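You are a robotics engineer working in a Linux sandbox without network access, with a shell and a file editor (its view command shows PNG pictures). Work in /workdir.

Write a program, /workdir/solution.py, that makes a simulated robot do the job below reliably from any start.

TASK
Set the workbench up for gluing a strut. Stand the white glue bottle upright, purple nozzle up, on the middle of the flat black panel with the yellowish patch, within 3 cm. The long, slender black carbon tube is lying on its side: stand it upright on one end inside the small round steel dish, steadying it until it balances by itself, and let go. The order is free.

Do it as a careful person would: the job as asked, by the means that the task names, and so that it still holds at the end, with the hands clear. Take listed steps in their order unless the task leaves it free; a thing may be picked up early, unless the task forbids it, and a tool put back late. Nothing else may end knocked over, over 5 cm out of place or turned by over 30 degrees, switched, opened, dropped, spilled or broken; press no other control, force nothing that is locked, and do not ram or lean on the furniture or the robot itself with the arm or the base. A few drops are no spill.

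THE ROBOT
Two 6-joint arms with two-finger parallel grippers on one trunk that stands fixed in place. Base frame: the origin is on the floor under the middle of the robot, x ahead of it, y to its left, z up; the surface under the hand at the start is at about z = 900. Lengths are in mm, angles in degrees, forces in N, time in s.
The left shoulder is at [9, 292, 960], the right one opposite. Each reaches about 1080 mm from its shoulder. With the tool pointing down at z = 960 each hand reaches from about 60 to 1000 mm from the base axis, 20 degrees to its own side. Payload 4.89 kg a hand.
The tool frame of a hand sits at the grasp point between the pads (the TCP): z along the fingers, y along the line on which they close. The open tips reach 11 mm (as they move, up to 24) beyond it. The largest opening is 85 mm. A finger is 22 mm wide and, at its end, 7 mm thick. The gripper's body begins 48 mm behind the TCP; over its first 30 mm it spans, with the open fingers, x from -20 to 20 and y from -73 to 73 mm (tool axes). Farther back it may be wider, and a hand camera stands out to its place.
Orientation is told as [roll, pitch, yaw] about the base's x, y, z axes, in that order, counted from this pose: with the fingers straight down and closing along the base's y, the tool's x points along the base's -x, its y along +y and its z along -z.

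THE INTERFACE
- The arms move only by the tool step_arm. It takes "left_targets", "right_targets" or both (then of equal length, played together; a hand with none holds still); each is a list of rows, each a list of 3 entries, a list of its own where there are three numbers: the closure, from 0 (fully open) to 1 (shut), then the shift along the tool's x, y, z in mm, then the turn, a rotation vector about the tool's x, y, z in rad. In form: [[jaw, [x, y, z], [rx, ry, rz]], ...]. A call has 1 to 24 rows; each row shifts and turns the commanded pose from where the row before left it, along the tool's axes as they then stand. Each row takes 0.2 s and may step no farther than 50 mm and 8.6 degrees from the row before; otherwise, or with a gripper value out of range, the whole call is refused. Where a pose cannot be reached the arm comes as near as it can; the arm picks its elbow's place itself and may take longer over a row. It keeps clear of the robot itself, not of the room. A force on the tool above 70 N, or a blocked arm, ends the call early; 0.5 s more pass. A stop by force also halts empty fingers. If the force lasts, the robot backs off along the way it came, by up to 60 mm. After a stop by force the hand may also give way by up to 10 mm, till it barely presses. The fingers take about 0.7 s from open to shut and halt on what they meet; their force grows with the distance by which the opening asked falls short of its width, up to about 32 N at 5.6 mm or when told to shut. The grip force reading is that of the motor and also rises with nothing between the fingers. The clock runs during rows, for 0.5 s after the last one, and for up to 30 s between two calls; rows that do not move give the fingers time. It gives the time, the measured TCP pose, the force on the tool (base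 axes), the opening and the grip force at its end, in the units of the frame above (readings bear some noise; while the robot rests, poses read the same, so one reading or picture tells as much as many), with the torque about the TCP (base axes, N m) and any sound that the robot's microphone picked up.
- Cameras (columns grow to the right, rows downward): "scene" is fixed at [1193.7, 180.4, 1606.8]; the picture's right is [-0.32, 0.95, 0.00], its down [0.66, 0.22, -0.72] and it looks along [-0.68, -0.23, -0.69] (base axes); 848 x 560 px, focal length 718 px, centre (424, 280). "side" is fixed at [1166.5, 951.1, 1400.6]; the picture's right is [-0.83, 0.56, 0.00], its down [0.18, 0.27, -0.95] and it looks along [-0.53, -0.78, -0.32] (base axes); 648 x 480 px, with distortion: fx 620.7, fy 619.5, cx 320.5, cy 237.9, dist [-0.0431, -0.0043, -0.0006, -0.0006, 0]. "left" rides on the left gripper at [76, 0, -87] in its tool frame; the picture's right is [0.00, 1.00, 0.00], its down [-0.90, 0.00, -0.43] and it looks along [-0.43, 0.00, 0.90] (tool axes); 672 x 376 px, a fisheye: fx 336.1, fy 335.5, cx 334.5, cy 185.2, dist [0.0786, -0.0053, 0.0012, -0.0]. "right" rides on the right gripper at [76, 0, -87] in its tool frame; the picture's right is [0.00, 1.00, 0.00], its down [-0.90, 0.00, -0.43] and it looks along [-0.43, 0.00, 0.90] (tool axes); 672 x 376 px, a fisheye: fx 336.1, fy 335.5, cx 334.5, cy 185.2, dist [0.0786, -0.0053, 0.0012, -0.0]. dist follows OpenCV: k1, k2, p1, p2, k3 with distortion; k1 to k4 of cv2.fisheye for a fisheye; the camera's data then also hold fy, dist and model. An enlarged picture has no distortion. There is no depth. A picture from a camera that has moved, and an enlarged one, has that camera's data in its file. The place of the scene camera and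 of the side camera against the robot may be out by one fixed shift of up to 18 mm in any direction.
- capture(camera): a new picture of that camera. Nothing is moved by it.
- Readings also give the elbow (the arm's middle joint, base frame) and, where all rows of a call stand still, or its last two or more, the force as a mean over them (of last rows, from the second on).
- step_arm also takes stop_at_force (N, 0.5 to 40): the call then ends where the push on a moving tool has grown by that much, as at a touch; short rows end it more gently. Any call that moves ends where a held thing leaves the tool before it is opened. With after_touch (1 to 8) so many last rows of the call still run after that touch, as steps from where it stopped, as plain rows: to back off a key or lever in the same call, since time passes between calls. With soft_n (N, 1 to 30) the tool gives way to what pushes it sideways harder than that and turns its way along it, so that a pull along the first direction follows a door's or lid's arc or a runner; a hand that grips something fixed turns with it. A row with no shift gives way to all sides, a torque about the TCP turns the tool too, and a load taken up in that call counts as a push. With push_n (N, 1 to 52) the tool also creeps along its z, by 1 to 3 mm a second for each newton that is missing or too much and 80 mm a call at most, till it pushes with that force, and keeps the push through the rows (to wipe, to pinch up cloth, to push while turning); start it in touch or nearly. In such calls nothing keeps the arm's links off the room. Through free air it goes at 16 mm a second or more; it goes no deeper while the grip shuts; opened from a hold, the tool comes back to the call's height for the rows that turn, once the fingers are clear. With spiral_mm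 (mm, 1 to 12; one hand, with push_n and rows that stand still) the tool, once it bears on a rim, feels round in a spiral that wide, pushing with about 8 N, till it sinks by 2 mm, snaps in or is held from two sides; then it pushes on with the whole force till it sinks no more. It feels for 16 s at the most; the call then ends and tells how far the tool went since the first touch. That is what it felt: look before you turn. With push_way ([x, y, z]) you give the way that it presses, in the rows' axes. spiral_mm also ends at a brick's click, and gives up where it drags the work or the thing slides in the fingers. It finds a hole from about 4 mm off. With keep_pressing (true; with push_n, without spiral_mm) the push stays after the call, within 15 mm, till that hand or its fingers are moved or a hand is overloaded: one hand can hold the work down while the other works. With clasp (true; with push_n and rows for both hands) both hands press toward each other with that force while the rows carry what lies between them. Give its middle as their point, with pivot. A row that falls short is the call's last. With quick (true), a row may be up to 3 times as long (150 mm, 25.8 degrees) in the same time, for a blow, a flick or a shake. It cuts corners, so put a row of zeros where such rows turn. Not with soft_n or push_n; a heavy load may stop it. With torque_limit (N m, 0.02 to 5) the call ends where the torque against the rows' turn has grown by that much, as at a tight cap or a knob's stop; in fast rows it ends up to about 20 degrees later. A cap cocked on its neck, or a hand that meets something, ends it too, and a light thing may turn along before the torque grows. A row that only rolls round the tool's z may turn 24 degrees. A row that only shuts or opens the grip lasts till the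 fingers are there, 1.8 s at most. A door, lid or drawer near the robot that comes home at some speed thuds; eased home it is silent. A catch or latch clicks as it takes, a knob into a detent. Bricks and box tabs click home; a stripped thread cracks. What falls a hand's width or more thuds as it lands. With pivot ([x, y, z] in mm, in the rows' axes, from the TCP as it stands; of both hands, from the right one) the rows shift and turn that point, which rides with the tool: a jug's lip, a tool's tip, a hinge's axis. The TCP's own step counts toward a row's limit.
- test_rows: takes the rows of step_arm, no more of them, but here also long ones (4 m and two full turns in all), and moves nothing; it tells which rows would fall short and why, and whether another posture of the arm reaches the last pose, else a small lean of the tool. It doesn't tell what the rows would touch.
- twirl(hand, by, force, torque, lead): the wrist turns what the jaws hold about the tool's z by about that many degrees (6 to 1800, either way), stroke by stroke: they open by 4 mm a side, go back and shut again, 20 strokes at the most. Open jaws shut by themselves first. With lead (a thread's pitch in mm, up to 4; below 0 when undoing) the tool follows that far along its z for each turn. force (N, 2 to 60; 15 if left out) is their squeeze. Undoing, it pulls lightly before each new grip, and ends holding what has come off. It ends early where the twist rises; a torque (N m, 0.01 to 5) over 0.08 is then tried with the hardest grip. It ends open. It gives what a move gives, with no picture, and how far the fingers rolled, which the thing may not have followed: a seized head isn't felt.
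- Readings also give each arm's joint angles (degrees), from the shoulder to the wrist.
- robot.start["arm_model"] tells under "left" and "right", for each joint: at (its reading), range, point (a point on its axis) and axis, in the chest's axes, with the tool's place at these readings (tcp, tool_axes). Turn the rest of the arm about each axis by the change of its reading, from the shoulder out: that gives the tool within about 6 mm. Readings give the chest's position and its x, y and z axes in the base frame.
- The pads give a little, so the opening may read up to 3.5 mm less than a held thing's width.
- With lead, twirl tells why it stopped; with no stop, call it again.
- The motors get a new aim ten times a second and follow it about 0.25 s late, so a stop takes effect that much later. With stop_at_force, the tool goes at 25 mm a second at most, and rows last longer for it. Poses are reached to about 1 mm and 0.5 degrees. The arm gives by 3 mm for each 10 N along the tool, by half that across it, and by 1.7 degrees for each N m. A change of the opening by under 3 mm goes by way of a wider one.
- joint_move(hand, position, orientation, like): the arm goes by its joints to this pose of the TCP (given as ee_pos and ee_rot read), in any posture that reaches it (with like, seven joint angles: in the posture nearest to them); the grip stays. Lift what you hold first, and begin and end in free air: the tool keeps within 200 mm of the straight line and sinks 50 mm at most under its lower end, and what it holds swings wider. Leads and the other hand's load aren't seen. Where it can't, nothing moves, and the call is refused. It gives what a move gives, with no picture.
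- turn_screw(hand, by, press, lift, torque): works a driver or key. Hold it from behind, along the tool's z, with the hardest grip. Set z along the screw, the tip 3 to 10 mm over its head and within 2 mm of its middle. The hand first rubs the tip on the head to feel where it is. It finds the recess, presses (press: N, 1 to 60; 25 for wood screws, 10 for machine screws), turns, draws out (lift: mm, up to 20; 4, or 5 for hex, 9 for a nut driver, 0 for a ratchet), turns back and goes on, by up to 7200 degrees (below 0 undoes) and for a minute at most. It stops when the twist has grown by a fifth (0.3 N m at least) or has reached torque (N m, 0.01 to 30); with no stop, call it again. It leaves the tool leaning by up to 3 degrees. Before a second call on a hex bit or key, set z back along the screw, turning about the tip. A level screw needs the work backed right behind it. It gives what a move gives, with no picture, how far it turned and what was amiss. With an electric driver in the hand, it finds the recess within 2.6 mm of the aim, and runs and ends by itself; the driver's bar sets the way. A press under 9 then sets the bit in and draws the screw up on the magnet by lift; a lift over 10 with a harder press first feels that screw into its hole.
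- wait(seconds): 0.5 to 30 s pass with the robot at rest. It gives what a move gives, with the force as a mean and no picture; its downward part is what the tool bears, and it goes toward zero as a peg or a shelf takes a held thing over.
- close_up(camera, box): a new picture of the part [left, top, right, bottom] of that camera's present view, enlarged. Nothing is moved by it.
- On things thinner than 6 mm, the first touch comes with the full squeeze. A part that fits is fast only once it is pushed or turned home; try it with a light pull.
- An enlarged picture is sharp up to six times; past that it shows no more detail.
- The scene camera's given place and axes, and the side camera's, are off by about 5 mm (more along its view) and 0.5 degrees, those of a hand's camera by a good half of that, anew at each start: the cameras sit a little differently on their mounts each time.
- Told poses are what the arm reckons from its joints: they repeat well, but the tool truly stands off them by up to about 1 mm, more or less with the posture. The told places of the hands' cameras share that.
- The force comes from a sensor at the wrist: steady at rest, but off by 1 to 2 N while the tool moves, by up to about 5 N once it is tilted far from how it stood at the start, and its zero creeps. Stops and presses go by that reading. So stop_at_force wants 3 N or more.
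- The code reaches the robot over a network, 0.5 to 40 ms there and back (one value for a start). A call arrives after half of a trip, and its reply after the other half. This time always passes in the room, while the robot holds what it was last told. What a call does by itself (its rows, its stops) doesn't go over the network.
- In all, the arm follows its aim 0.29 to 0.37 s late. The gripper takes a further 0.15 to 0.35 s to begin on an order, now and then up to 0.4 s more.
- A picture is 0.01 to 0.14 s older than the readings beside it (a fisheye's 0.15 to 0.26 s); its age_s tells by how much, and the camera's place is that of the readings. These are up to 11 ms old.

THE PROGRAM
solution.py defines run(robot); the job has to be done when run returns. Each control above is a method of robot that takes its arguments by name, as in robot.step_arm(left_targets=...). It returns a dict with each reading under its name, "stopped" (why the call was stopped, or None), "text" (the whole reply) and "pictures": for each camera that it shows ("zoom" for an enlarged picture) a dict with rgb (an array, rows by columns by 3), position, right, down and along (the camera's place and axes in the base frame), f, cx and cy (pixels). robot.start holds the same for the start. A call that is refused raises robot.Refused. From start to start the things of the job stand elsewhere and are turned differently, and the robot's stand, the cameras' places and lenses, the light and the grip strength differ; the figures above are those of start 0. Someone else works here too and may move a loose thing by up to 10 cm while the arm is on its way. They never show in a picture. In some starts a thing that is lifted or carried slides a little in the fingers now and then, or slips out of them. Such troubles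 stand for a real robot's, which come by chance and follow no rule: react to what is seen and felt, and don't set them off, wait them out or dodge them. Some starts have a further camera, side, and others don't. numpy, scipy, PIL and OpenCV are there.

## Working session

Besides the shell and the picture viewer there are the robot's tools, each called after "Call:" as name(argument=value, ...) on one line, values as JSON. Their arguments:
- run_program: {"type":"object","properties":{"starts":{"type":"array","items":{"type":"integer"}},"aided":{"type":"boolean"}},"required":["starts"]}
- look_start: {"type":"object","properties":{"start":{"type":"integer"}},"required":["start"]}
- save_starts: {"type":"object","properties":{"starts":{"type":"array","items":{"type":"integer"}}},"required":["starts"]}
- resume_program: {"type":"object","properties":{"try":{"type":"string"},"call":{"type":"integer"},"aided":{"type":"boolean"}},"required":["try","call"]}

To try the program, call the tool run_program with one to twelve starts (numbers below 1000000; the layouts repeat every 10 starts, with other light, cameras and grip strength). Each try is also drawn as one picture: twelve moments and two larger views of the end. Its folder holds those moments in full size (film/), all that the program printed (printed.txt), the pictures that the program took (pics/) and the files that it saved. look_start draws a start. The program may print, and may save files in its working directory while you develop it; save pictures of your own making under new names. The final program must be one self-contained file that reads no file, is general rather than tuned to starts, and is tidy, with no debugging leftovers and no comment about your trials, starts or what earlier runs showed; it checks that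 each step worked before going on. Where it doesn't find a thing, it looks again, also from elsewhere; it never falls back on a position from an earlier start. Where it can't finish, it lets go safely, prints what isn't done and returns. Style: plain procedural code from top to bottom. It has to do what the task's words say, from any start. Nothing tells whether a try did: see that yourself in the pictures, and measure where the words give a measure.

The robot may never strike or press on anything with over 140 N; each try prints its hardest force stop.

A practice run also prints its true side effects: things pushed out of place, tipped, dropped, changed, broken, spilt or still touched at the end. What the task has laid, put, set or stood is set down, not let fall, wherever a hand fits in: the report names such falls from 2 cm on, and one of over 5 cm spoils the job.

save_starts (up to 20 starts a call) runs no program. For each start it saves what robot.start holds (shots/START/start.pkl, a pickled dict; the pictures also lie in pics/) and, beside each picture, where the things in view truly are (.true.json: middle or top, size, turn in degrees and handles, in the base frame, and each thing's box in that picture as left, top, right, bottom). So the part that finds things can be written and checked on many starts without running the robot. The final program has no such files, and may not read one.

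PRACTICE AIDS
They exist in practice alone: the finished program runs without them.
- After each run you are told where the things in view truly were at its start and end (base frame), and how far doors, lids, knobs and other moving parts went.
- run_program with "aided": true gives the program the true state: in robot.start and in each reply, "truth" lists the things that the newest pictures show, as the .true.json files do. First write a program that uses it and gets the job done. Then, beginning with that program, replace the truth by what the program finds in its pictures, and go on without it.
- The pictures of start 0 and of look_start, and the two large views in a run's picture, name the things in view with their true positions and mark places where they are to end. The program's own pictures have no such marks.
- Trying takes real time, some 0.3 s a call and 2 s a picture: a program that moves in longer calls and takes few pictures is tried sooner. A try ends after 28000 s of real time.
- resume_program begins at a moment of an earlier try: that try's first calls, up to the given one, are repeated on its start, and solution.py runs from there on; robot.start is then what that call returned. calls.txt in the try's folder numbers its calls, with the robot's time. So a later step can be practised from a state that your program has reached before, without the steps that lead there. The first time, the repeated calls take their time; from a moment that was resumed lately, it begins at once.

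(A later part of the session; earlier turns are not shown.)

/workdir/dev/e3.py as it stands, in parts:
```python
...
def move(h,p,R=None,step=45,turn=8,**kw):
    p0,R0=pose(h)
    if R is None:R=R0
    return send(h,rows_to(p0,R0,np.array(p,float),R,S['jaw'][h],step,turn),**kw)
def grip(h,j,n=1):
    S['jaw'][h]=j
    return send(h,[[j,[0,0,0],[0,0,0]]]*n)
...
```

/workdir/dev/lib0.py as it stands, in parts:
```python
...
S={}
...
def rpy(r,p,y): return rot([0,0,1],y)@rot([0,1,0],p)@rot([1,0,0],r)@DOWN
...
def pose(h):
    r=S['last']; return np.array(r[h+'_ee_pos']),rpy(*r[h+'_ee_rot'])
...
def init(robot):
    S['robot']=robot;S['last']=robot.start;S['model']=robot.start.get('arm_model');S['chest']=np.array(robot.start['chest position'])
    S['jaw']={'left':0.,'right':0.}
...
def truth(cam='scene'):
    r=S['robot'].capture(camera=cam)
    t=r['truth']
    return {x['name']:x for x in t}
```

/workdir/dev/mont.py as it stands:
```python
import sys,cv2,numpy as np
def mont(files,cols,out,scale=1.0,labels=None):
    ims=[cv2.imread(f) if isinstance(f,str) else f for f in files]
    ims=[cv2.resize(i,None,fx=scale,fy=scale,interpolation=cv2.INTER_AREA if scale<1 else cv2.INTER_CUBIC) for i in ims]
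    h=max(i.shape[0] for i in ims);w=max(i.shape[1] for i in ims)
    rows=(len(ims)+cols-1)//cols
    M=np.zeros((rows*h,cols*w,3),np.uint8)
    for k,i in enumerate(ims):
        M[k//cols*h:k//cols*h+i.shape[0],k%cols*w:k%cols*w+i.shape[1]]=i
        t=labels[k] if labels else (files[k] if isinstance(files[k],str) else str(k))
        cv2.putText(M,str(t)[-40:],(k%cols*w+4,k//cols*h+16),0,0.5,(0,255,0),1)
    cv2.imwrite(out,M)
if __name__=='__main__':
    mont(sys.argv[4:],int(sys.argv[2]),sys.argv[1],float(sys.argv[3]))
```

Call:
run_program(starts=[0,1,2,3,4,5], aided=true)

```text
start 0: the program ran to its end; ended at 92 s after 70 calls; force stops 0; side effects: none; picture: runs/005_start0/film.png
truly, at the start (base frame, mm): glue bottle middle [619.0, -366.0, 987.0], turned 172.0 degrees; carbon panel middle [700.0, 272.0, 902.0], turned -7.0 degrees; carbon tube middle [603.0, -50.0, 911.0], turned -90.0 degrees; steel dish middle [740.0, -20.0, 921.0], turned -90.0 degrees
truly, at the end (base frame, mm): glue bottle middle [701.0, 272.0, 991.0], turned 171.0 degrees; carbon panel middle [700.0, 272.0, 902.0], turned -7.0 degrees; carbon tube middle [742.0, -20.0, 1107.0], turned -166.0 degrees; steel dish middle [740.0, -20.0, 921.0], turned -90.0 degrees; outer jig screw middle [866.0, -136.0, 924.0], turned to 0.0 degrees (shut 0.0, open 612.0); carbon motor plate middle [870.0, -100.0, 921.0], turned -97.0 degrees; near jig screw middle [874.0, -64.0, 924.0], turned to 0.0 degrees (shut 0.0, open 612.0); assembly jig middle [870.0, -100.0, 910.0], turned -97.0 degrees; short red lead middle [870.0, -253.0, 916.0], turned -90.0 degrees; brushless motor middle [870.0, 90.0, 923.0], turned -90.0 degrees; clamped circuit board middle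 [870.0, -290.0, 909.0], turned -90.0 degrees; soldering iron middle [992.0, -200.0, 938.0], turned 180.0 degrees; battery pack middle [1025.0, 0.0, 925.0], turned -8.0 degrees; battery pack middle [1045.0, -65.0, 925.0], turned 4.0 degrees; iron rest top [1025.0, -200.0, 930.0], turned -90.0 degrees
truly, parts that move: shrink sleeve slides from -12 (shut) to 76 (open) mm: -0 at the start, -0 to -0 on the way, -0 at the end; wrench thumb screw turns from -315 (shut) to 1440 (open) degrees: 0 at the start, 0 to 0 on the way, 0 at the end; wrench jaw slides from -4 (shut) to 16 (open) mm: 0 at the start, 0 to 0 on the way, 0 at the end; near jig screw turns from 0 (shut) to 612 (open) degrees: 0 at the start, 0 to 0 on the way, 0 at the end; outer jig screw turns from 0 (shut) to 612 (open) degrees: 0 at the start, 0 to 0 on the way, 0 at the end
lift 9.6 w 11.2 rel [0, 0, -101] tilt 0 [931.0, 1106.0]
carry 12.8 w 11.2 rel [0, -1, -102] tilt 1 [930.0, 1106.0]
carry 15.9 w 11.2 rel [0, -1, -100] tilt 1 [931.0, 1107.0]
set 18.8 w 11.2 rel [0, -1, -101] tilt 1 [900.0, 1076.0]
lift 32.0 w 0.0 rel [10, -3, -131] tilt 5 [899.0, 1080.0]
lift 40.4 w 29.1 rel [-1, 0, -62] tilt 1 [969.0, 1145.0]
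carry 42.0 w 29.1 rel [-1, 0, -62] tilt 0 [970.0, 1145.0]
carry 43.7 w 29.1 rel [-1, 1, -63] tilt 1 [969.0, 1145.0]
set 50.1 w 29.1 rel [-1, 0, -62] tilt 0 [904.0, 1079.0]
tlift 68.2 w 21.6 rel [0, 0, -14] tilt 15 [973.0, 1000.0]
tcarry 70.3 w 21.6 rel [0, 0, -14] tilt 15 [1103.0, 1130.0]
tcarry 72.9 w 21.6 rel [3, 10, -9] tilt 47 [1011.0, 1312.0]
tcarry 75.8 w 21.6 rel [10, 10, 0] tilt 90 [989.0, 1389.0]
tcarry 77.9 w 21.6 rel [10, 10, 0] tilt 90 [981.0, 1381.0]
tcarry 79.1 w 21.6 rel [10, 10, 0] tilt 90 [935.0, 1335.0]
tset 86.6 w 21.6 rel [10, 10, 1] tilt 90 [907.0, 1307.0]
carbon tube [603.0, -50.0, 911.0] [742.0, -20.0, 1107.0] 90
steel dish [740.0, -20.0, 921.0] [740.0, -20.0, 921.0] 0
carbon panel [700.0, 272.0, 902.0] [700.0, 272.0, 902.0] 0
glue bottle [619.0, -366.0, 987.0] [701.0, 272.0, 991.0] 0

start 1: the program ran to its end; ended at 97 s after 70 calls; force stops 0; side effects: none; picture: runs/005_start1/film.png
truly, at the start (base frame, mm): glue bottle middle [625.0, -384.0, 987.0], turned -39.0 degrees; carbon panel middle [638.0, 274.0, 902.0], turned 38.0 degrees; carbon tube middle [603.0, -100.0, 911.0], turned -90.0 degrees; steel dish middle [740.0, -70.0, 921.0], turned -90.0 degrees
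truly, at the end (base frame, mm): glue bottle middle [638.0, 274.0, 991.0], turned -35.0 degrees; carbon panel middle [638.0, 274.0, 902.0], turned 38.0 degrees; carbon tube middle [740.0, -69.0, 1107.0], turned 174.0 degrees; steel dish middle [740.0, -70.0, 921.0], turned -90.0 degrees; outer jig screw middle [866.0, -186.0, 924.0], turned to 0.0 degrees (shut 0.0, open 612.0); carbon motor plate middle [870.0, -150.0, 921.0], turned -97.0 degrees; near jig screw middle [874.0, -114.0, 924.0], turned to 0.0 degrees (shut 0.0, open 612.0); assembly jig middle [870.0, -150.0, 910.0], turned -97.0 degrees; short red lead middle [870.0, -303.0, 916.0], turned -90.0 degrees; brushless motor middle [870.0, 40.0, 923.0], turned -90.0 degrees; clamped circuit board middle [870.0, -340.0, 909.0], turned -90.0 degrees; soldering iron middle [992.0, -250.0, 938.0], turned 180.0 degrees; battery pack middle [1025.0, -50.0, 925.0], turned -8.0 degrees; battery pack middle [1045.0, -115.0, 925.0], turned 4.0 degrees; iron rest top [1025.0, -250.0, 930.0], turned -90.0 degrees
truly, parts that move: shrink sleeve slides from -12 (shut) to 76 (open) mm: -0 at the start, -0 to -0 on the way, -0 at the end; wrench thumb screw turns from -315 (shut) to 1440 (open) degrees: 0 at the start, 0 to 0 on the way, 0 at the end; near jig screw turns from 0 (shut) to 612 (open) degrees: 0 at the start, 0 to 0 on the way, 0 at the end; outer jig screw turns from 0 (shut) to 612 (open) degrees: 0 at the start, 0 to 0 on the way, 0 at the end
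STOP stopped in row 5 (right hand): the held thing left the tool; the commanded pose is now the
lift 9.4 w 0.0 rel [0, 0, -133] tilt 0 [900.0, 1075.0]
lift 18.1 w 29.3 rel [0, 1, -63] tilt 1 [969.0, 1145.0]
carry 21.0 w 29.3 rel [1, 0, -63] tilt 0 [970.0, 1145.0]
carry 23.9 w 29.3 rel [1, 1, -63] tilt 0 [970.0, 1145.0]
set 30.6 w 29.3 rel [0, 0, -62] tilt 0 [900.0, 1075.0]
lift 44.6 w 29.3 rel [0, 0, -62] tilt 1 [969.0, 1145.0]
carry 46.5 w 29.3 rel [0, 0, -64] tilt 0 [969.0, 1144.0]
carry 48.4 w 29.3 rel [0, 0, -64] tilt 0 [969.0, 1144.0]
set 54.6 w 29.3 rel [0, 0, -64] tilt 0 [904.0, 1079.0]
tlift 73.3 w 21.6 rel [0, -1, -14] tilt 15 [972.0, 999.0]
tcarry 75.4 w 21.6 rel [0, 0, -13] tilt 11 [1104.0, 1130.0]
tcarry 78.1 w 21.6 rel [4, 9, -9] tilt 46 [1010.0, 1311.0]
tcarry 81.0 w 21.6 rel [9, 10, 0] tilt 90 [989.0, 1389.0]
tcarry 83.1 w 21.6 rel [9, 9, 0] tilt 90 [980.0, 1380.0]
tcarry 84.3 w 21.6 rel [10, 9, 0] tilt 90 [935.0, 1335.0]
tset 91.7 w 21.6 rel [9, 8, 0] tilt 90 [907.0, 1307.0]
carbon tube [603.0, -100.0, 911.0] [740.0, -69.0, 1107.0] 90
steel dish [740.0, -70.0, 921.0] [740.0, -70.0, 921.0] 0
carbon panel [638.0, 274.0, 902.0] [638.0, 274.0, 902.0] 0
glue bottle [625.0, -384.0, 987.0] [638.0, 274.0, 991.0] 0

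start 2: the program ran to its end; ended at 100 s after 70 calls; force stops 0; side effects: none; picture: runs/005_start2/film.png
truly, at the start (base frame, mm): glue bottle middle [730.0, -147.0, 987.0], turned -136.0 degrees; carbon panel middle [742.0, 425.0, 902.0], turned -108.0 degrees; carbon tube middle [653.0, -50.0, 911.0], turned -90.0 degrees; steel dish middle [790.0, -20.0, 921.0], turned -90.0 degrees
truly, at the end (base frame, mm): glue bottle middle [741.0, 427.0, 991.0], turned -135.0 degrees; carbon panel middle [742.0, 425.0, 902.0], turned -107.0 degrees; carbon tube middle [789.0, -20.0, 1107.0], turned -160.0 degrees; steel dish middle [790.0, -20.0, 921.0], turned -90.0 degrees; outer jig screw middle [916.0, -136.0, 924.0], turned to 0.0 degrees (shut 0.0, open 612.0); carbon motor plate middle [920.0, -100.0, 921.0], turned -97.0 degrees; near jig screw middle [924.0, -64.0, 924.0], turned to 0.0 degrees (shut 0.0, open 612.0); assembly jig middle [920.0, -100.0, 910.0], turned -97.0 degrees; short red lead middle [920.0, -253.0, 916.0], turned -90.0 degrees; brushless motor middle [920.0, 90.0, 923.0], turned -90.0 degrees; clamped circuit board middle [920.0, -290.0, 909.0], turned -90.0 degrees; soldering iron middle [1042.0, -200.0, 938.0], turned 180.0 degrees; battery pack middle [1075.0, 0.0, 925.0], turned -8.0 degrees; battery pack middle [1095.0, -65.0, 925.0], turned 4.0 degrees; iron rest top [1075.0, -200.0, 930.0], turned -90.0 degrees
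truly, parts that move: shrink sleeve slides from -12 (shut) to 76 (open) mm: -0 at the start, -0 to -0 on the way, -0 at the end; wrench thumb screw turns from -315 (shut) to 1440 (open) degrees: 0 at the start, 0 to 0 on the way, 0 at the end; wrench jaw slides from -4 (shut) to 16 (open) mm: 0 at the start, 0 to 0 on the way, 0 at the end; near jig screw turns from 0 (shut) to 612 (open) degrees: 0 at the start, 0 to 0 on the way, 0 at the end; outer jig screw turns from 0 (shut) to 612 (open) degrees: 0 at the start, 0 to 0 on the way, 0 at the end
lift 10.4 w 0.0 rel [2, -2, -131] tilt 1 [900.0, 1075.0]
lift 20.3 w 29.0 rel [0, 1, -63] tilt 0 [970.0, 1145.0]
carry 22.4 w 29.0 rel [0, 0, -63] tilt 0 [970.0, 1145.0]
carry 24.5 w 29.0 rel [-1, 0, -63] tilt 0 [968.0, 1143.0]
set 31.6 w 29.0 rel [-1, 0, -63] tilt 0 [900.0, 1075.0]
lift 45.5 w 29.0 rel [-1, 0, -64] tilt 0 [968.0, 1144.0]
carry 48.0 w 29.0 rel [-1, 0, -63] tilt 0 [969.0, 1144.0]
carry 50.6 w 29.0 rel [-1, 0, -68] tilt 0 [964.0, 1140.0]
set 56.6 w 29.0 rel [-2, 1, -67] tilt 0 [904.0, 1079.0]
tlift 76.0 w 21.4 rel [0, 0, -14] tilt 14 [972.0, 999.0]
tcarry 78.2 w 21.4 rel [0, 0, -14] tilt 14 [1103.0, 1131.0]
tcarry 80.9 w 21.4 rel [4, 10, -10] tilt 46 [1009.0, 1311.0]
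tcarry 83.8 w 21.4 rel [9, 10, -1] tilt 90 [989.0, 1389.0]
tcarry 85.9 w 21.4 rel [10, 11, 0] tilt 90 [979.0, 1379.0]
tcarry 87.2 w 21.4 rel [10, 10, 0] tilt 90 [935.0, 1335.0]
tset 94.7 w 21.4 rel [9, 10, -1] tilt 90 [907.0, 1307.0]
carbon tube [653.0, -50.0, 911.0] [789.0, -20.0, 1107.0] 90
steel dish [790.0, -20.0, 921.0] [790.0, -20.0, 921.0] 0
carbon panel [742.0, 425.0, 902.0] [742.0, 425.0, 902.0] 0
glue bottle [730.0, -147.0, 987.0] [741.0, 427.0, 991.0] 0

start 3: the program ran to its end; ended at 90 s after 63 calls; force stops 0; side effects: none; picture: runs/005_start3/film.png
truly, at the start (base frame, mm): glue bottle middle [710.0, -283.0, 987.0], turned -108.0 degrees; carbon panel middle [639.0, 349.0, 902.0], turned -76.0 degrees; carbon tube middle [553.0, -50.0, 911.0], turned -90.0 degrees; steel dish middle [690.0, -20.0, 921.0], turned -90.0 degrees; brushless motor middle [820.0, 90.0, 923.0], turned -90.0 degrees; short red lead middle [820.0, -253.0, 916.0], turned -90.0 degrees; clamped circuit board middle [820.0, -290.0, 909.0], turned -90.0 degrees
truly, at the end (base frame, mm): glue bottle middle [638.0, 350.0, 991.0], turned -108.0 degrees; carbon panel middle [639.0, 349.0, 902.0], turned -76.0 degrees; carbon tube middle [690.0, -20.0, 1107.0], turned -142.0 degrees; steel dish middle [690.0, -20.0, 921.0], turned -90.0 degrees; outer jig screw middle [816.0, -136.0, 924.0], turned to 0.0 degrees (shut 0.0, open 612.0); carbon motor plate middle [820.0, -100.0, 921.0], turned -97.0 degrees; near jig screw middle [824.0, -64.0, 924.0], turned to 0.0 degrees (shut 0.0, open 612.0); assembly jig middle [820.0, -100.0, 910.0], turned -97.0 degrees; short red lead middle [820.0, -253.0, 916.0], turned -90.0 degrees; brushless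 motor middle [820.0, 90.0, 923.0], turned -90.0 degrees; clamped circuit board middle [820.0, -290.0, 909.0], turned -90.0 degrees; soldering iron middle [942.0, -200.0, 938.0], turned 180.0 degrees; battery pack middle [975.0, 0.0, 925.0], turned -8.0 degrees; battery pack middle [995.0, -65.0, 925.0], turned 4.0 degrees; iron rest top [975.0, -200.0, 930.0], turned -90.0 degrees
truly, parts that move: shrink sleeve slides from -12 (shut) to 76 (open) mm: -0 at the start, -0 to -0 on the way, -0 at the end; hot air switch turns from 0 (shut) to 24 (open) degrees: -0 at the start, -0 to -0 on the way, -0 at the end; outer jig screw turns from 0 (shut) to 612 (open) degrees: 0 at the start, 0 to 0 on the way, 0 at the end; wrench thumb screw turns from -315 (shut) to 1440 (open) degrees: 0 at the start, 0 to 0 on the way, 0 at the end; wrench jaw slides from -4 (shut) to 16 (open) mm: 0 at the start, 0 to 0 on the way, 0 at the end; near jig screw turns from 0 (shut) to 612 (open) degrees: 0 at the start, 0 to 0 on the way, 0 at the end
lift 9.0 w 29.3 rel [-1, 0, -62] tilt 0 [970.0, 1145.0]
carry 11.8 w 29.3 rel [-1, -1, -63] tilt 1 [971.0, 1146.0]
carry 14.8 w 29.3 rel [0, -1, -62] tilt 0 [969.0, 1144.0]
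set 22.6 w 29.3 rel [0, 0, -62] tilt 0 [900.0, 1075.0]
lift 36.4 w 29.3 rel [0, 0, -62] tilt 0 [970.0, 1145.0]
carry 38.5 w 29.3 rel [-1, 1, -63] tilt 0 [970.0, 1145.0]
carry 40.7 w 29.3 rel [-2, 2, -63] tilt 0 [970.0, 1145.0]
set 47.1 w 29.3 rel [0, 1, -62] tilt 0 [904.0, 1079.0]
tlift 65.8 w 21.5 rel [0, 0, -14] tilt 15 [972.0, 999.0]
tcarry 67.9 w 21.5 rel [0, 0, -14] tilt 15 [1102.0, 1129.0]
tcarry 70.6 w 21.5 rel [4, 9, -10] tilt 47 [1009.0, 1311.0]
tcarry 73.6 w 21.5 rel [10, 10, 0] tilt 90 [990.0, 1390.0]
tcarry 75.7 w 21.5 rel [10, 10, 0] tilt 90 [980.0, 1380.0]
tcarry 77.0 w 21.5 rel [10, 10, 0] tilt 90 [935.0, 1335.0]
tset 84.5 w 21.5 rel [10, 10, 0] tilt 90 [907.0, 1307.0]
carbon tube [553.0, -50.0, 911.0] [690.0, -20.0, 1107.0] 90
steel dish [690.0, -20.0, 921.0] [690.0, -20.0, 921.0] 0
carbon panel [639.0, 349.0, 902.0] [639.0, 349.0, 902.0] 0
glue bottle [710.0, -283.0, 987.0] [638.0, 350.0, 991.0] 0

start 4: the program ran to its end; ended at 86 s after 62 calls; force stops 0; side effects: none; picture: runs/005_start4/film.png
truly, at the start (base frame, mm): glue bottle middle [669.0, -188.0, 987.0], turned 12.0 degrees; carbon panel middle [610.0, 313.0, 902.0], turned 1.0 degrees; carbon tube middle [553.0, -100.0, 911.0], turned -90.0 degrees; steel dish middle [690.0, -70.0, 921.0], turned -90.0 degrees; outer jig screw middle [816.0, -186.0, 924.0], turned to 0.0 degrees (shut 0.0, open 612.0); carbon motor plate middle [820.0, -150.0, 921.0], turned -97.0 degrees; near jig screw middle [824.0, -114.0, 924.0], turned to 0.0 degrees (shut 0.0, open 612.0); assembly jig middle [820.0, -150.0, 910.0], turned -97.0 degrees; short red lead middle [820.0, -303.0, 916.0], turned -90.0 degrees; clamped circuit board middle [820.0, -340.0, 909.0],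 turned -90.0 degrees
truly, at the end (base frame, mm): glue bottle middle [611.0, 313.0, 991.0], turned 13.0 degrees; carbon panel middle [610.0, 313.0, 902.0], turned 1.0 degrees; carbon tube middle [691.0, -70.0, 1107.0], turned -143.0 degrees; steel dish middle [690.0, -70.0, 921.0], turned -90.0 degrees; outer jig screw middle [816.0, -186.0, 924.0], turned to 0.0 degrees (shut 0.0, open 612.0); carbon motor plate middle [820.0, -150.0, 921.0], turned -97.0 degrees; near jig screw middle [824.0, -114.0, 924.0], turned to 0.0 degrees (shut 0.0, open 612.0); assembly jig middle [820.0, -150.0, 910.0], turned -97.0 degrees; short red lead middle [820.0, -303.0, 916.0], turned -90.0 degrees; brushless motor middle [820.0, 40.0, 923.0], turned -90.0 degrees; clamped circuit board middle [820.0, -340.0, 909.0], turned -90.0 degrees; soldering iron middle [942.0, -250.0, 938.0], turned 180.0 degrees; battery pack middle [975.0, -50.0, 925.0], turned -8.0 degrees; battery pack middle [995.0, -115.0, 925.0], turned 4.0 degrees; iron rest top [975.0, -250.0, 930.0], turned -90.0 degrees
truly, parts that move: outer jig screw turns from 0 (shut) to 612 (open) degrees: 0 at the start, 0 to 0 on the way, 0 at the end; near jig screw turns from 0 (shut) to 612 (open) degrees: 0 at the start, 0 to 0 on the way, 0 at the end; wrench thumb screw turns from -315 (shut) to 1440 (open) degrees: 0 at the start, 0 to 0 on the way, 0 at the end; wrench jaw slides from -4 (shut) to 16 (open) mm: 0 at the start, 0 to 0 on the way, 0 at the end
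lift 8.4 w 29.1 rel [-2, 0, -62] tilt 1 [969.0, 1145.0]
carry 10.5 w 29.1 rel [-2, 0, -62] tilt 1 [970.0, 1146.0]
carry 12.4 w 29.1 rel [-2, 0, -63] tilt 0 [969.0, 1145.0]
set 19.2 w 29.1 rel [-1, 0, -62] tilt 0 [900.0, 1075.0]
lift 32.4 w 29.1 rel [0, 0, -63] tilt 0 [970.0, 1145.0]
carry 34.5 w 29.1 rel [-1, 0, -62] tilt 0 [970.0, 1146.0]
carry 36.6 w 29.1 rel [-1, 1, -62] tilt 0 [969.0, 1144.0]
set 43.1 w 29.1 rel [0, 1, -62] tilt 0 [904.0, 1079.0]
tlift 61.9 w 22.1 rel [0, 0, -14] tilt 16 [972.0, 1000.0]
tcarry 64.1 w 22.1 rel [-1, 0, -14] tilt 16 [1102.0, 1129.0]
tcarry 66.8 w 21.6 rel [3, 9, -11] tilt 46 [1010.0, 1312.0]
tcarry 69.6 w 21.6 rel [9, 10, -2] tilt 90 [988.0, 1388.0]
tcarry 71.7 w 21.6 rel [9, 10, -1] tilt 90 [979.0, 1379.0]
tcarry 73.1 w 21.6 rel [10, 10, -2] tilt 90 [933.0, 1334.0]
tset 80.3 w 21.6 rel [9, 10, -1] tilt 90 [907.0, 1307.0]
carbon tube [553.0, -100.0, 911.0] [691.0, -70.0, 1107.0] 90
steel dish [690.0, -70.0, 921.0] [690.0, -70.0, 921.0] 0
carbon panel [610.0, 313.0, 902.0] [610.0, 313.0, 902.0] 0
glue bottle [669.0, -188.0, 987.0] [611.0, 313.0, 991.0] 0

start 5: the program ran to its end; ended at 17 s after 13 calls; force stops 0; side effects: glue tipped; picture: runs/005_start5/film.png
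truly, at the start (base frame, mm): glue bottle middle [777.0, -478.0, 987.0], turned -148.0 degrees; carbon panel middle [646.0, 339.0, 902.0], turned -166.0 degrees; carbon tube middle [653.0, -50.0, 911.0], turned -90.0 degrees; steel dish middle [790.0, -20.0, 921.0], turned -90.0 degrees
truly, at the end (base frame, mm): glue bottle middle [852.0, -244.0, 921.0], turned -37.0 degrees; carbon panel middle [646.0, 339.0, 902.0], turned -166.0 degrees; carbon tube middle [653.0, -50.0, 911.0], turned -90.0 degrees; steel dish middle [790.0, -20.0, 921.0], turned -90.0 degrees; short red lead middle [926.0, -254.0, 916.0], turned -94.0 degrees; carbon motor plate middle [920.0, -100.0, 921.0], turned -97.0 degrees; assembly jig middle [920.0, -100.0, 910.0], turned -97.0 degrees; clamped circuit board middle [924.0, -291.0, 909.0], turned -93.0 degrees; soldering iron middle [1042.0, -200.0, 938.0], turned 180.0 degrees; shrink sleeve middle [880.0, -484.0, 904.0], slid to -0.0 (shut -12.0, open 76.0); brushless motor middle [920.0, 90.0, 923.0], turned -90.0 degrees; iron rest top [1075.0, -200.0, 930.0], turned -90.0 degrees; spliced lead middle [885.0, -515.0, 904.0], turned -81.0 degrees; battery pack middle [1095.0, -65.0, 925.0], turned 4.0 degrees; brass tip cleaner middle [1105.0, -285.0, 913.0], turned -90.0 degrees
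truly, parts that move: shrink sleeve slides from -12 (shut) to 76 (open) mm: -0 at the start, -0 to -0 on the way, -0 at the end; hot air switch turns from 0 (shut) to 24 (open) degrees: -0 at the start, -0 to -0 on the way, -0 at the end; bench scale tare button slides from 0 (shut) to 2 (open) mm: -0 at the start, -0 to -0 on the way, -0 at the end
lift 10.3 w 29.2 rel [-1, -1, -62] tilt 0 [969.0, 1144.0]
STOP stopped in row 15 (right hand): the held thing left the tool; the commanded pose is now th
carry 14.2 w 0.0 rel [104, -46, -199] tilt 90 [898.0, 943.0]
bottle lies {'name': 'glue bottle', 'centre': [852.0, -244.0, 921.0], 'size': [66.0, 42.0, 175.0], 'yaw': -37.0, 'tilt': 90, 'foot_top_z': [898.0, 943.0]}
```

```bash
cd /workdir; ls runs/005_start5/film; cat > dev/e4.py <<'E'
exec_=None
def run(robot):
    init(robot)
    h='right'
    move('left',[450,450,1250])
    out=open('log.txt','w');n=0
    for k in range(4):
        b=truth()['glue bottle']
        if b['tilt']>10: print('bottle lies',b);return
        B=np.array(b['centre']);R=rpy(0,0,90)
        move(h,[B[0],B[1],1130],R);move(h,[B[0],B[1],1050],R,step=25);grip(h,1.)
        move(h,[B[0],B[1],1066],R,step=8)
        base=None
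        for j,dy in enumerate([0,-60,-120,-60,0,-60,-120,-60,0]):
            if j: r=move(h,[B[0],B[1]+dy,1066],R,step=12)
            r=S['last'];t=truth(h).get('glue bottle') or truth()['glue bottle'];p=pose(h)[0]
            rel=(np.array(t['centre'])-p).round().astype(int)
            line=f"{k} {j} t{r['time_s']} w{r[h+'_grip_width']} F{r[h+'_wrist_force']} rel{rel.tolist()} tilt{t['tilt']} z{t['foot_top_z'][0]}"
            out.write(line+'\n')
            if base is None: base=np.array([0,0,-63])
            if np.abs(rel-base).max()>3.5 or r[h+'_grip_width']<25: print(line);base=rel
            if t['foot_top_z'][0]<903 or r[h+'_grip_width']<25:break
        else:
            move(h,pose(h)[0]-[0,0,25],R,step=2,stop_at_force=3)
        grip(h,0.);move(h,pose(h)[0]+[0,0,60])
E
sed -n '1,/^def log/p' dev/e3.py | head -n -1 > dev/quiet.py; cat dev/lib0.py dev/quiet.py dev/e4.py > solution.py; python3 dev/mont.py dev/m1.png 3 0.6 $(ls runs/005_start5/film/* | sed -n '8,12p')
```

```text
00_0s.png
01_0s.png
02_0s.png
03_2s.png
04_2s.png
05_9s.png
06_9s.png
07_14s.png
08_14s.png
09_17s.png
10_17s.png
11_17s.png
```

Call:
run_program(starts=[0,1,5,8], aided=true)

```text
start 0: the program ran to its end; ended at 71 s after 67 calls; force stops 0; side effects: none; picture: runs/006_start0/film.png
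truly, at the start (base frame, mm): glue bottle middle [619.0, -366.0, 987.0], turned 172.0 degrees; carbon panel middle [700.0, 272.0, 902.0], turned -7.0 degrees; carbon tube middle [603.0, -50.0, 911.0], turned -90.0 degrees; steel dish middle [740.0, -20.0, 921.0], turned -90.0 degrees
truly, at the end (base frame, mm): glue bottle middle [629.0, -369.0, 987.0], turned 171.0 degrees; carbon panel middle [700.0, 272.0, 902.0], turned -7.0 degrees; carbon tube middle [603.0, -50.0, 911.0], turned -90.0 degrees; steel dish middle [740.0, -20.0, 921.0], turned -90.0 degrees; shrink sleeve middle [830.0, -484.0, 904.0], slid to -0.0 (shut -12.0, open 76.0); clamped circuit board middle [870.0, -290.0, 909.0], turned -90.0 degrees; spliced lead middle [835.0, -515.0, 904.0], turned -81.0 degrees; short red lead middle [870.0, -253.0, 916.0], turned -90.0 degrees; carbon motor plate middle [870.0, -100.0, 921.0], turned -97.0 degrees; assembly jig middle [870.0, -100.0, 910.0], turned -97.0 degrees
truly, parts that move: shrink sleeve slides from -12 (shut) to 76 (open) mm: -0 at the start, -0 to -0 on the way, -0 at the end; bench scale tare button slides from 0 (shut) to 2 (open) mm: -0 at the start, -0 to -0 on the way, -0 at the end; hot air switch turns from 0 (shut) to 24 (open) degrees: -0 at the start, -0 to -0 on the way, -0 at the end
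0 0 t10.2 w30.4 F[1.6, 0.7, 0.6] rel[4, 0, -77] tilt4 z899.0
1 0 t18.0 w28.9 F[0.7, -0.5, 1.0] rel[0, -1, -79] tilt0 z900.0

start 1: the program ran to its end; ended at 69 s after 66 calls; force stops 0; side effects: none; picture: runs/006_start1/film.png
truly, at the start (base frame, mm): glue bottle middle [625.0, -384.0, 987.0], turned -39.0 degrees; carbon panel middle [638.0, 274.0, 902.0], turned 38.0 degrees; carbon tube middle [603.0, -100.0, 911.0], turned -90.0 degrees; steel dish middle [740.0, -70.0, 921.0], turned -90.0 degrees
truly, at the end (base frame, mm): glue bottle middle [621.0, -530.0, 987.0], turned -46.0 degrees; carbon panel middle [638.0, 274.0, 902.0], turned 38.0 degrees; carbon tube middle [603.0, -100.0, 911.0], turned -90.0 degrees; steel dish middle [740.0, -70.0, 921.0], turned -90.0 degrees; shrink sleeve middle [830.0, -533.0, 904.0], slid to -0.0 (shut -12.0, open 76.0); spliced lead middle [835.0, -565.0, 904.0], turned -81.0 degrees; clamped circuit board middle [870.0, -340.0, 909.0], turned -90.0 degrees; short red lead middle [870.0, -303.0, 916.0], turned -90.0 degrees
truly, parts that move: shrink sleeve slides from -12 (shut) to 76 (open) mm: -0 at the start, -0 to -0 on the way, -0 at the end; bench scale tare button slides from 0 (shut) to 2 (open) mm: -0 at the start, -0 to -0 on the way, -0 at the end
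0 5 t18.6 w28.8 F[-0.3, 0.6, 1.4] rel[-1, 0, -79] tilt1 z900.0
1 0 t26.8 w28.8 F[-0.2, 0.2, 1.8] rel[0, -1, -79] tilt0 z900.0
2 3 t40.5 w26.7 F[0.1, -1.6, 2.4] rel[0, -19, -79] tilt2 z899.0

start 5: the program ran to its end; ended at 97 s after 90 calls; force stops 0; side effects: none; picture: runs/006_start5/film.png
truly, at the start (base frame, mm): glue bottle middle [777.0, -478.0, 987.0], turned -148.0 degrees; carbon panel middle [646.0, 339.0, 902.0], turned -166.0 degrees; carbon tube middle [653.0, -50.0, 911.0], turned -90.0 degrees; steel dish middle [790.0, -20.0, 921.0], turned -90.0 degrees
truly, at the end (base frame, mm): glue bottle middle [776.0, -557.0, 987.0], turned -154.0 degrees; carbon panel middle [646.0, 339.0, 902.0], turned -166.0 degrees; carbon tube middle [653.0, -50.0, 911.0], turned -90.0 degrees; steel dish middle [790.0, -20.0, 921.0], turned -90.0 degrees; spliced lead middle [885.0, -515.0, 904.0], turned -81.0 degrees; shrink sleeve middle [880.0, -484.0, 904.0], slid to -0.0 (shut -12.0, open 76.0); clamped circuit board middle [920.0, -290.0, 909.0], turned -90.0 degrees; short red lead middle [920.0, -253.0, 916.0], turned -90.0 degrees; bench scale middle [965.0, -800.0, 909.0], turned -90.0 degrees; hot air switch middle [1121.0, -440.0, 971.0], turned to -0.0 degrees (shut 0.0, open 24.0); bench scale tare button middle [879.0, -855.0, 919.0], slid to -0.0 (shut 0.0, open 2.0); hot air gun middle [1102.0, -440.0, 945.0], turned -180.0 degrees; hot air gun stand top [1120.0, -440.0, 925.0], turned -90.0 degrees; throttle dial middle [1147.0, -690.0, 952.0], turned to 0.0 degrees (shut 0.0, open 270.0)
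truly, parts that move: shrink sleeve slides from -12 (shut) to 76 (open) mm: -0 at the start, -0 to -0 on the way, -0 at the end; hot air switch turns from 0 (shut) to 24 (open) degrees: -0 at the start, -0 to -0 on the way, -0 at the end; bench scale tare button slides from 0 (shut) to 2 (open) mm: -0 at the start, -0 to -0 on the way, -0 at the end; throttle dial turns from 0 (shut) to 270 (open) degrees: 0 at the start, 0 to 0 on the way, 0 at the end; arming switch turns from 0 (shut) to 24 (open) degrees: -0 at the start, -0 to -0 on the way, -0 at the end
3 3 t93.5 w28.7 F[-0.1, -1.4, 1.9] rel[-1, -15, -80] tilt3 z899.0

start 8: the program ran to its end; ended at 101 s after 101 calls; force stops 0; side effects: none; picture: runs/006_start8/film.png
truly, at the start (base frame, mm): glue bottle middle [698.0, -476.0, 987.0], turned -53.0 degrees; carbon panel middle [654.0, 410.0, 902.0], turned 140.0 degrees; carbon tube middle [603.0, -50.0, 911.0], turned -90.0 degrees; steel dish middle [740.0, -20.0, 921.0], turned -90.0 degrees
truly, at the end (base frame, mm): glue bottle middle [699.0, -478.0, 987.0], turned -53.0 degrees; carbon panel middle [654.0, 410.0, 902.0], turned 140.0 degrees; carbon tube middle [603.0, -50.0, 911.0], turned -90.0 degrees; steel dish middle [740.0, -20.0, 921.0], turned -90.0 degrees; shrink sleeve middle [830.0, -483.0, 904.0], slid to -0.0 (shut -12.0, open 76.0); spliced lead middle [835.0, -515.0, 904.0], turned -81.0 degrees; clamped circuit board middle [870.0, -290.0, 909.0], turned -90.0 degrees; short red lead middle [870.0, -253.0, 916.0], turned -90.0 degrees; hot air switch middle [1071.0, -440.0, 971.0], turned to -0.0 degrees (shut 0.0, open 24.0); hot air gun middle [1052.0, -440.0, 945.0], turned -180.0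 degrees; hot air gun stand top [1070.0, -440.0, 925.0], turned -90.0 degrees; bench scale middle [915.0, -800.0, 909.0], turned -90.0 degrees; bench scale tare button middle [829.0, -855.0, 919.0], slid to -0.0 (shut 0.0, open 2.0); brass tip cleaner middle [1055.0, -285.0, 913.0], turned -90.0 degrees
truly, parts that move: shrink sleeve slides from -12 (shut) to 76 (open) mm: -0 at the start, -0 to -0 on the way, -0 at the end; bench scale tare button slides from 0 (shut) to 2 (open) mm: -0 at the start, -0 to -0 on the way, -0 at the end; hot air switch turns from 0 (shut) to 24 (open) degrees: -0 at the start, -0 to -0 on the way, -0 at the end; throttle dial turns from 0 (shut) to 270 (open) degrees: 0 at the start, 0 to 0 on the way, 0 at the end
```

View /workdir/dev/m1.png

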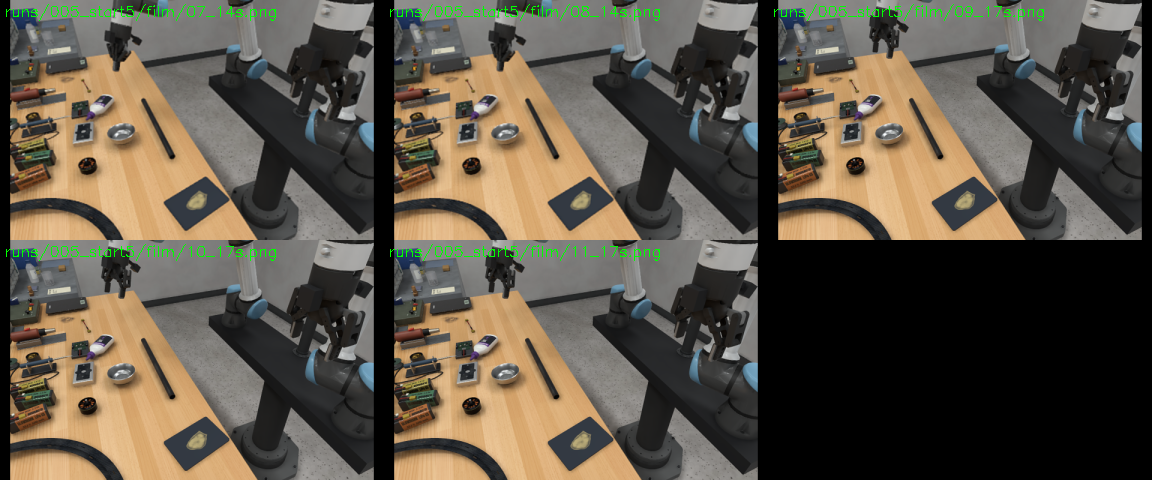

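```bash
cd /workdir; cat > dev/e5.py <<'E'
def run(robot):
    init(robot)
    h='left'
    move('right',[400,-450,1300])
    out=open('log.txt','w')
    for k in range(4):
        t=truth(h).get('carbon tube') or truth()['carbon tube'];U=np.array(t['centre']);yaw=t['yaw']%180-180
        if t['foot_top_z'][1]>935 or abs(yaw+90)>30: print('tube at',t);return
        R=rpy(0,0,yaw)
        move(h,[U[0],U[1],1050],R);grip(h,.4);move(h,[U[0],U[1],935],R,step=30)
        move(h,[U[0],U[1],910],step=1.5,stop_at_force=4)
        move(h,pose(h)[0]+[0,0,4]);grip(h,1.)
        foot=U+R[:,0]*200+[0,0,15];base=np.array([0,0,13.5]);lost=False
        for th in (0,20,40,60,80,90,90,90,60,30,0):
            R=rpy(0,-th,yaw+30*th/90)
            r=move(h,foot-R[:,0]*200-R[:,2]*13,R,step=15,turn=4)
            t=truth(h).get('carbon tube') or truth()['carbon tube'];p,Q=pose(h)
            rel=(Q.T@(np.array(t['centre'])-p)).round()
            line=f"{k} {th} t{r['time_s']} w{r[h+'_grip_width']} rel{rel.tolist()} tilt{t['tilt']} z{t['foot_top_z']}"
            out.write(line+'\n')
            if np.abs(rel-base).max()>2.6 or r[h+'_grip_width']<19: print(line);base=rel
            if r[h+'_grip_width']<19: lost=True;print('   ',t['centre'],t['yaw']);break
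        if not lost: move(h,pose(h)[0]-[0,0,25],R,step=2,stop_at_force=3)
        grip(h,0.4);move(h,[520,0,1150],rpy(0,0,-45))
E
cat dev/lib0.py dev/quiet.py dev/e5.py > solution.py
```

```text
(no output)
```

Call:
run_program(starts=[0,1,2,5], aided=true)

```text
start 0: the program ran to its end; ended at 136 s after 129 calls; force stops 0; side effects: none; picture: runs/007_start0/film.png
truly, at the start (base frame, mm): glue bottle middle [619.0, -366.0, 987.0], turned 172.0 degrees; carbon panel middle [700.0, 272.0, 902.0], turned -7.0 degrees; carbon tube middle [603.0, -50.0, 911.0], turned -90.0 degrees; steel dish middle [740.0, -20.0, 921.0], turned -90.0 degrees
truly, at the end (base frame, mm): glue bottle middle [619.0, -366.0, 987.0], turned 172.0 degrees; carbon panel middle [700.0, 272.0, 902.0], turned -7.0 degrees; carbon tube middle [619.0, -49.0, 911.0], turned -90.0 degrees; steel dish middle [740.0, -20.0, 921.0], turned -90.0 degrees; near jig screw middle [874.0, -64.0, 924.0], turned to 0.0 degrees (shut 0.0, open 612.0); brushless motor middle [870.0, 90.0, 923.0], turned -90.0 degrees; carbon motor plate middle [870.0, -100.0, 921.0], turned -97.0 degrees; outer jig screw middle [866.0, -136.0, 924.0], turned to 0.0 degrees (shut 0.0, open 612.0); assembly jig middle [870.0, -100.0, 910.0], turned -97.0 degrees
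truly, parts that move: near jig screw turns from 0 (shut) to 612 (open) degrees: 0 at the start, 0 to 0 on the way, 0 at the end; outer jig screw turns from 0 (shut) to 612 (open) degrees: 0 at the start, 0 to 0 on the way, 0 at the end

start 1: the program ran to its end; ended at 140 s after 129 calls; force stops 0; side effects: none; picture: runs/007_start1/film.png
truly, at the start (base frame, mm): glue bottle middle [625.0, -384.0, 987.0], turned -39.0 degrees; carbon panel middle [638.0, 274.0, 902.0], turned 38.0 degrees; carbon tube middle [603.0, -100.0, 911.0], turned -90.0 degrees; steel dish middle [740.0, -70.0, 921.0], turned -90.0 degrees
truly, at the end (base frame, mm): glue bottle middle [625.0, -384.0, 987.0], turned -39.0 degrees; carbon panel middle [638.0, 274.0, 902.0], turned 38.0 degrees; carbon tube middle [598.0, -100.0, 911.0], turned -90.0 degrees; steel dish middle [740.0, -70.0, 921.0], turned -90.0 degrees; brushless motor middle [870.0, 40.0, 923.0], turned -90.0 degrees; near jig screw middle [874.0, -114.0, 924.0], turned to 0.0 degrees (shut 0.0, open 612.0); carbon motor plate middle [870.0, -150.0, 921.0], turned -97.0 degrees
truly, parts that move: near jig screw turns from 0 (shut) to 612 (open) degrees: 0 at the start, 0 to 0 on the way, 0 at the end; outer jig screw turns from 0 (shut) to 612 (open) degrees: 0 at the start, 0 to 0 on the way, 0 at the end

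start 2: the program ran to its end; ended at 143 s after 129 calls; force stops 0; side effects: none; picture: runs/007_start2/film.png
truly, at the start (base frame, mm): glue bottle middle [730.0, -147.0, 987.0], turned -136.0 degrees; carbon panel middle [742.0, 425.0, 902.0], turned -108.0 degrees; carbon tube middle [653.0, -50.0, 911.0], turned -90.0 degrees; steel dish middle [790.0, -20.0, 921.0], turned -90.0 degrees
truly, at the end (base frame, mm): glue bottle middle [730.0, -147.0, 987.0], turned -136.0 degrees; carbon panel middle [742.0, 425.0, 902.0], turned -108.0 degrees; carbon tube middle [620.0, -45.0, 911.0], turned -90.0 degrees; steel dish middle [790.0, -20.0, 921.0], turned -90.0 degrees
truly, parts that move: near jig screw turns from 0 (shut) to 612 (open) degrees: 0 at the start, 0 to 0 on the way, 0 at the end; outer jig screw turns from 0 (shut) to 612 (open) degrees: 0 at the start, 0 to 0 on the way, 0 at the end
3 30 t135.3 w21.4 rel[5.0, -0.0, 17.0] tilt107 z[908.0, 1132.0]

start 5: the program ran to its end; ended at 143 s after 129 calls; force stops 0; side effects: none; picture: runs/007_start5/film.png
truly, at the start (base frame, mm): glue bottle middle [777.0, -478.0, 987.0], turned -148.0 degrees; carbon panel middle [646.0, 339.0, 902.0], turned -166.0 degrees; carbon tube middle [653.0, -50.0, 911.0], turned -90.0 degrees; steel dish middle [790.0, -20.0, 921.0], turned -90.0 degrees
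truly, at the end (base frame, mm): glue bottle middle [777.0, -478.0, 987.0], turned -148.0 degrees; carbon panel middle [646.0, 339.0, 902.0], turned -166.0 degrees; carbon tube middle [624.0, -40.0, 911.0], turned -90.0 degrees; steel dish middle [790.0, -20.0, 921.0], turned -90.0 degrees
truly, parts that move: near jig screw turns from 0 (shut) to 612 (open) degrees: 0 at the start, 0 to 0 on the way, 0 at the end; outer jig screw turns from 0 (shut) to 612 (open) degrees: 0 at the start, 0 to 0 on the way, 0 at the end
1 60 t55.1 w21.6 rel[-0.0, -0.0, 17.0] tilt114 z[916.0, 1278.0]
1 80 t57.0 w21.6 rel[3.0, -0.0, 18.0] tilt98 z[919.0, 1318.0]
1 90 t60.1 w21.6 rel[6.0, -0.0, 18.0] tilt90 z[920.0, 1320.0]
```

```bash
cd /workdir; cat > dev/e6.py <<'E'
import json
def cam_pose(at,heading,lean):
    R=rpy(0,-lean,heading);return np.array(at,float)-R@np.array([76,0,-87.]),R
def run(robot):
    init(robot)
    data=[]
    def shot(h,tag):
        r=robot.capture(camera=h);data.append((tag,h,r['pictures'][h],r['truth']))
    move('left',*cam_pose([410,260,1450],0,8));move('right',*cam_pose([410,-260,1450],0,8))
    shot('left','survey');shot('right','survey');shot('scene','survey')
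    T={t['name']:np.array(t['centre']) for d in data for t in d[3]}
    B,D,U,P=T['glue bottle'],T['steel dish'],T['carbon tube'],T['carbon panel']
    for s in (-1,1):
        move('right',*cam_pose([B[0]-130,B[1]+s*90,1300],0,10));shot('right','bottle')
    for s in (-1,1):
        move('right',*cam_pose([U[0]-80+s*70,U[1],1280],0,2-s*10));shot('right','tube')
    move('right',*cam_pose([410,-260,1450],0,8))
    move('left',*cam_pose([D[0]-170,D[1]+80,1300],-25,8));shot('left','dish')
    move('left',*cam_pose([P[0]-130,P[1],1300],0,5));shot('left','panel')
    pickle.dump(data,open('data.pkl','wb'))
E
cat dev/lib0.py dev/quiet.py dev/e6.py > solution.py
```

```text
(no output)
```

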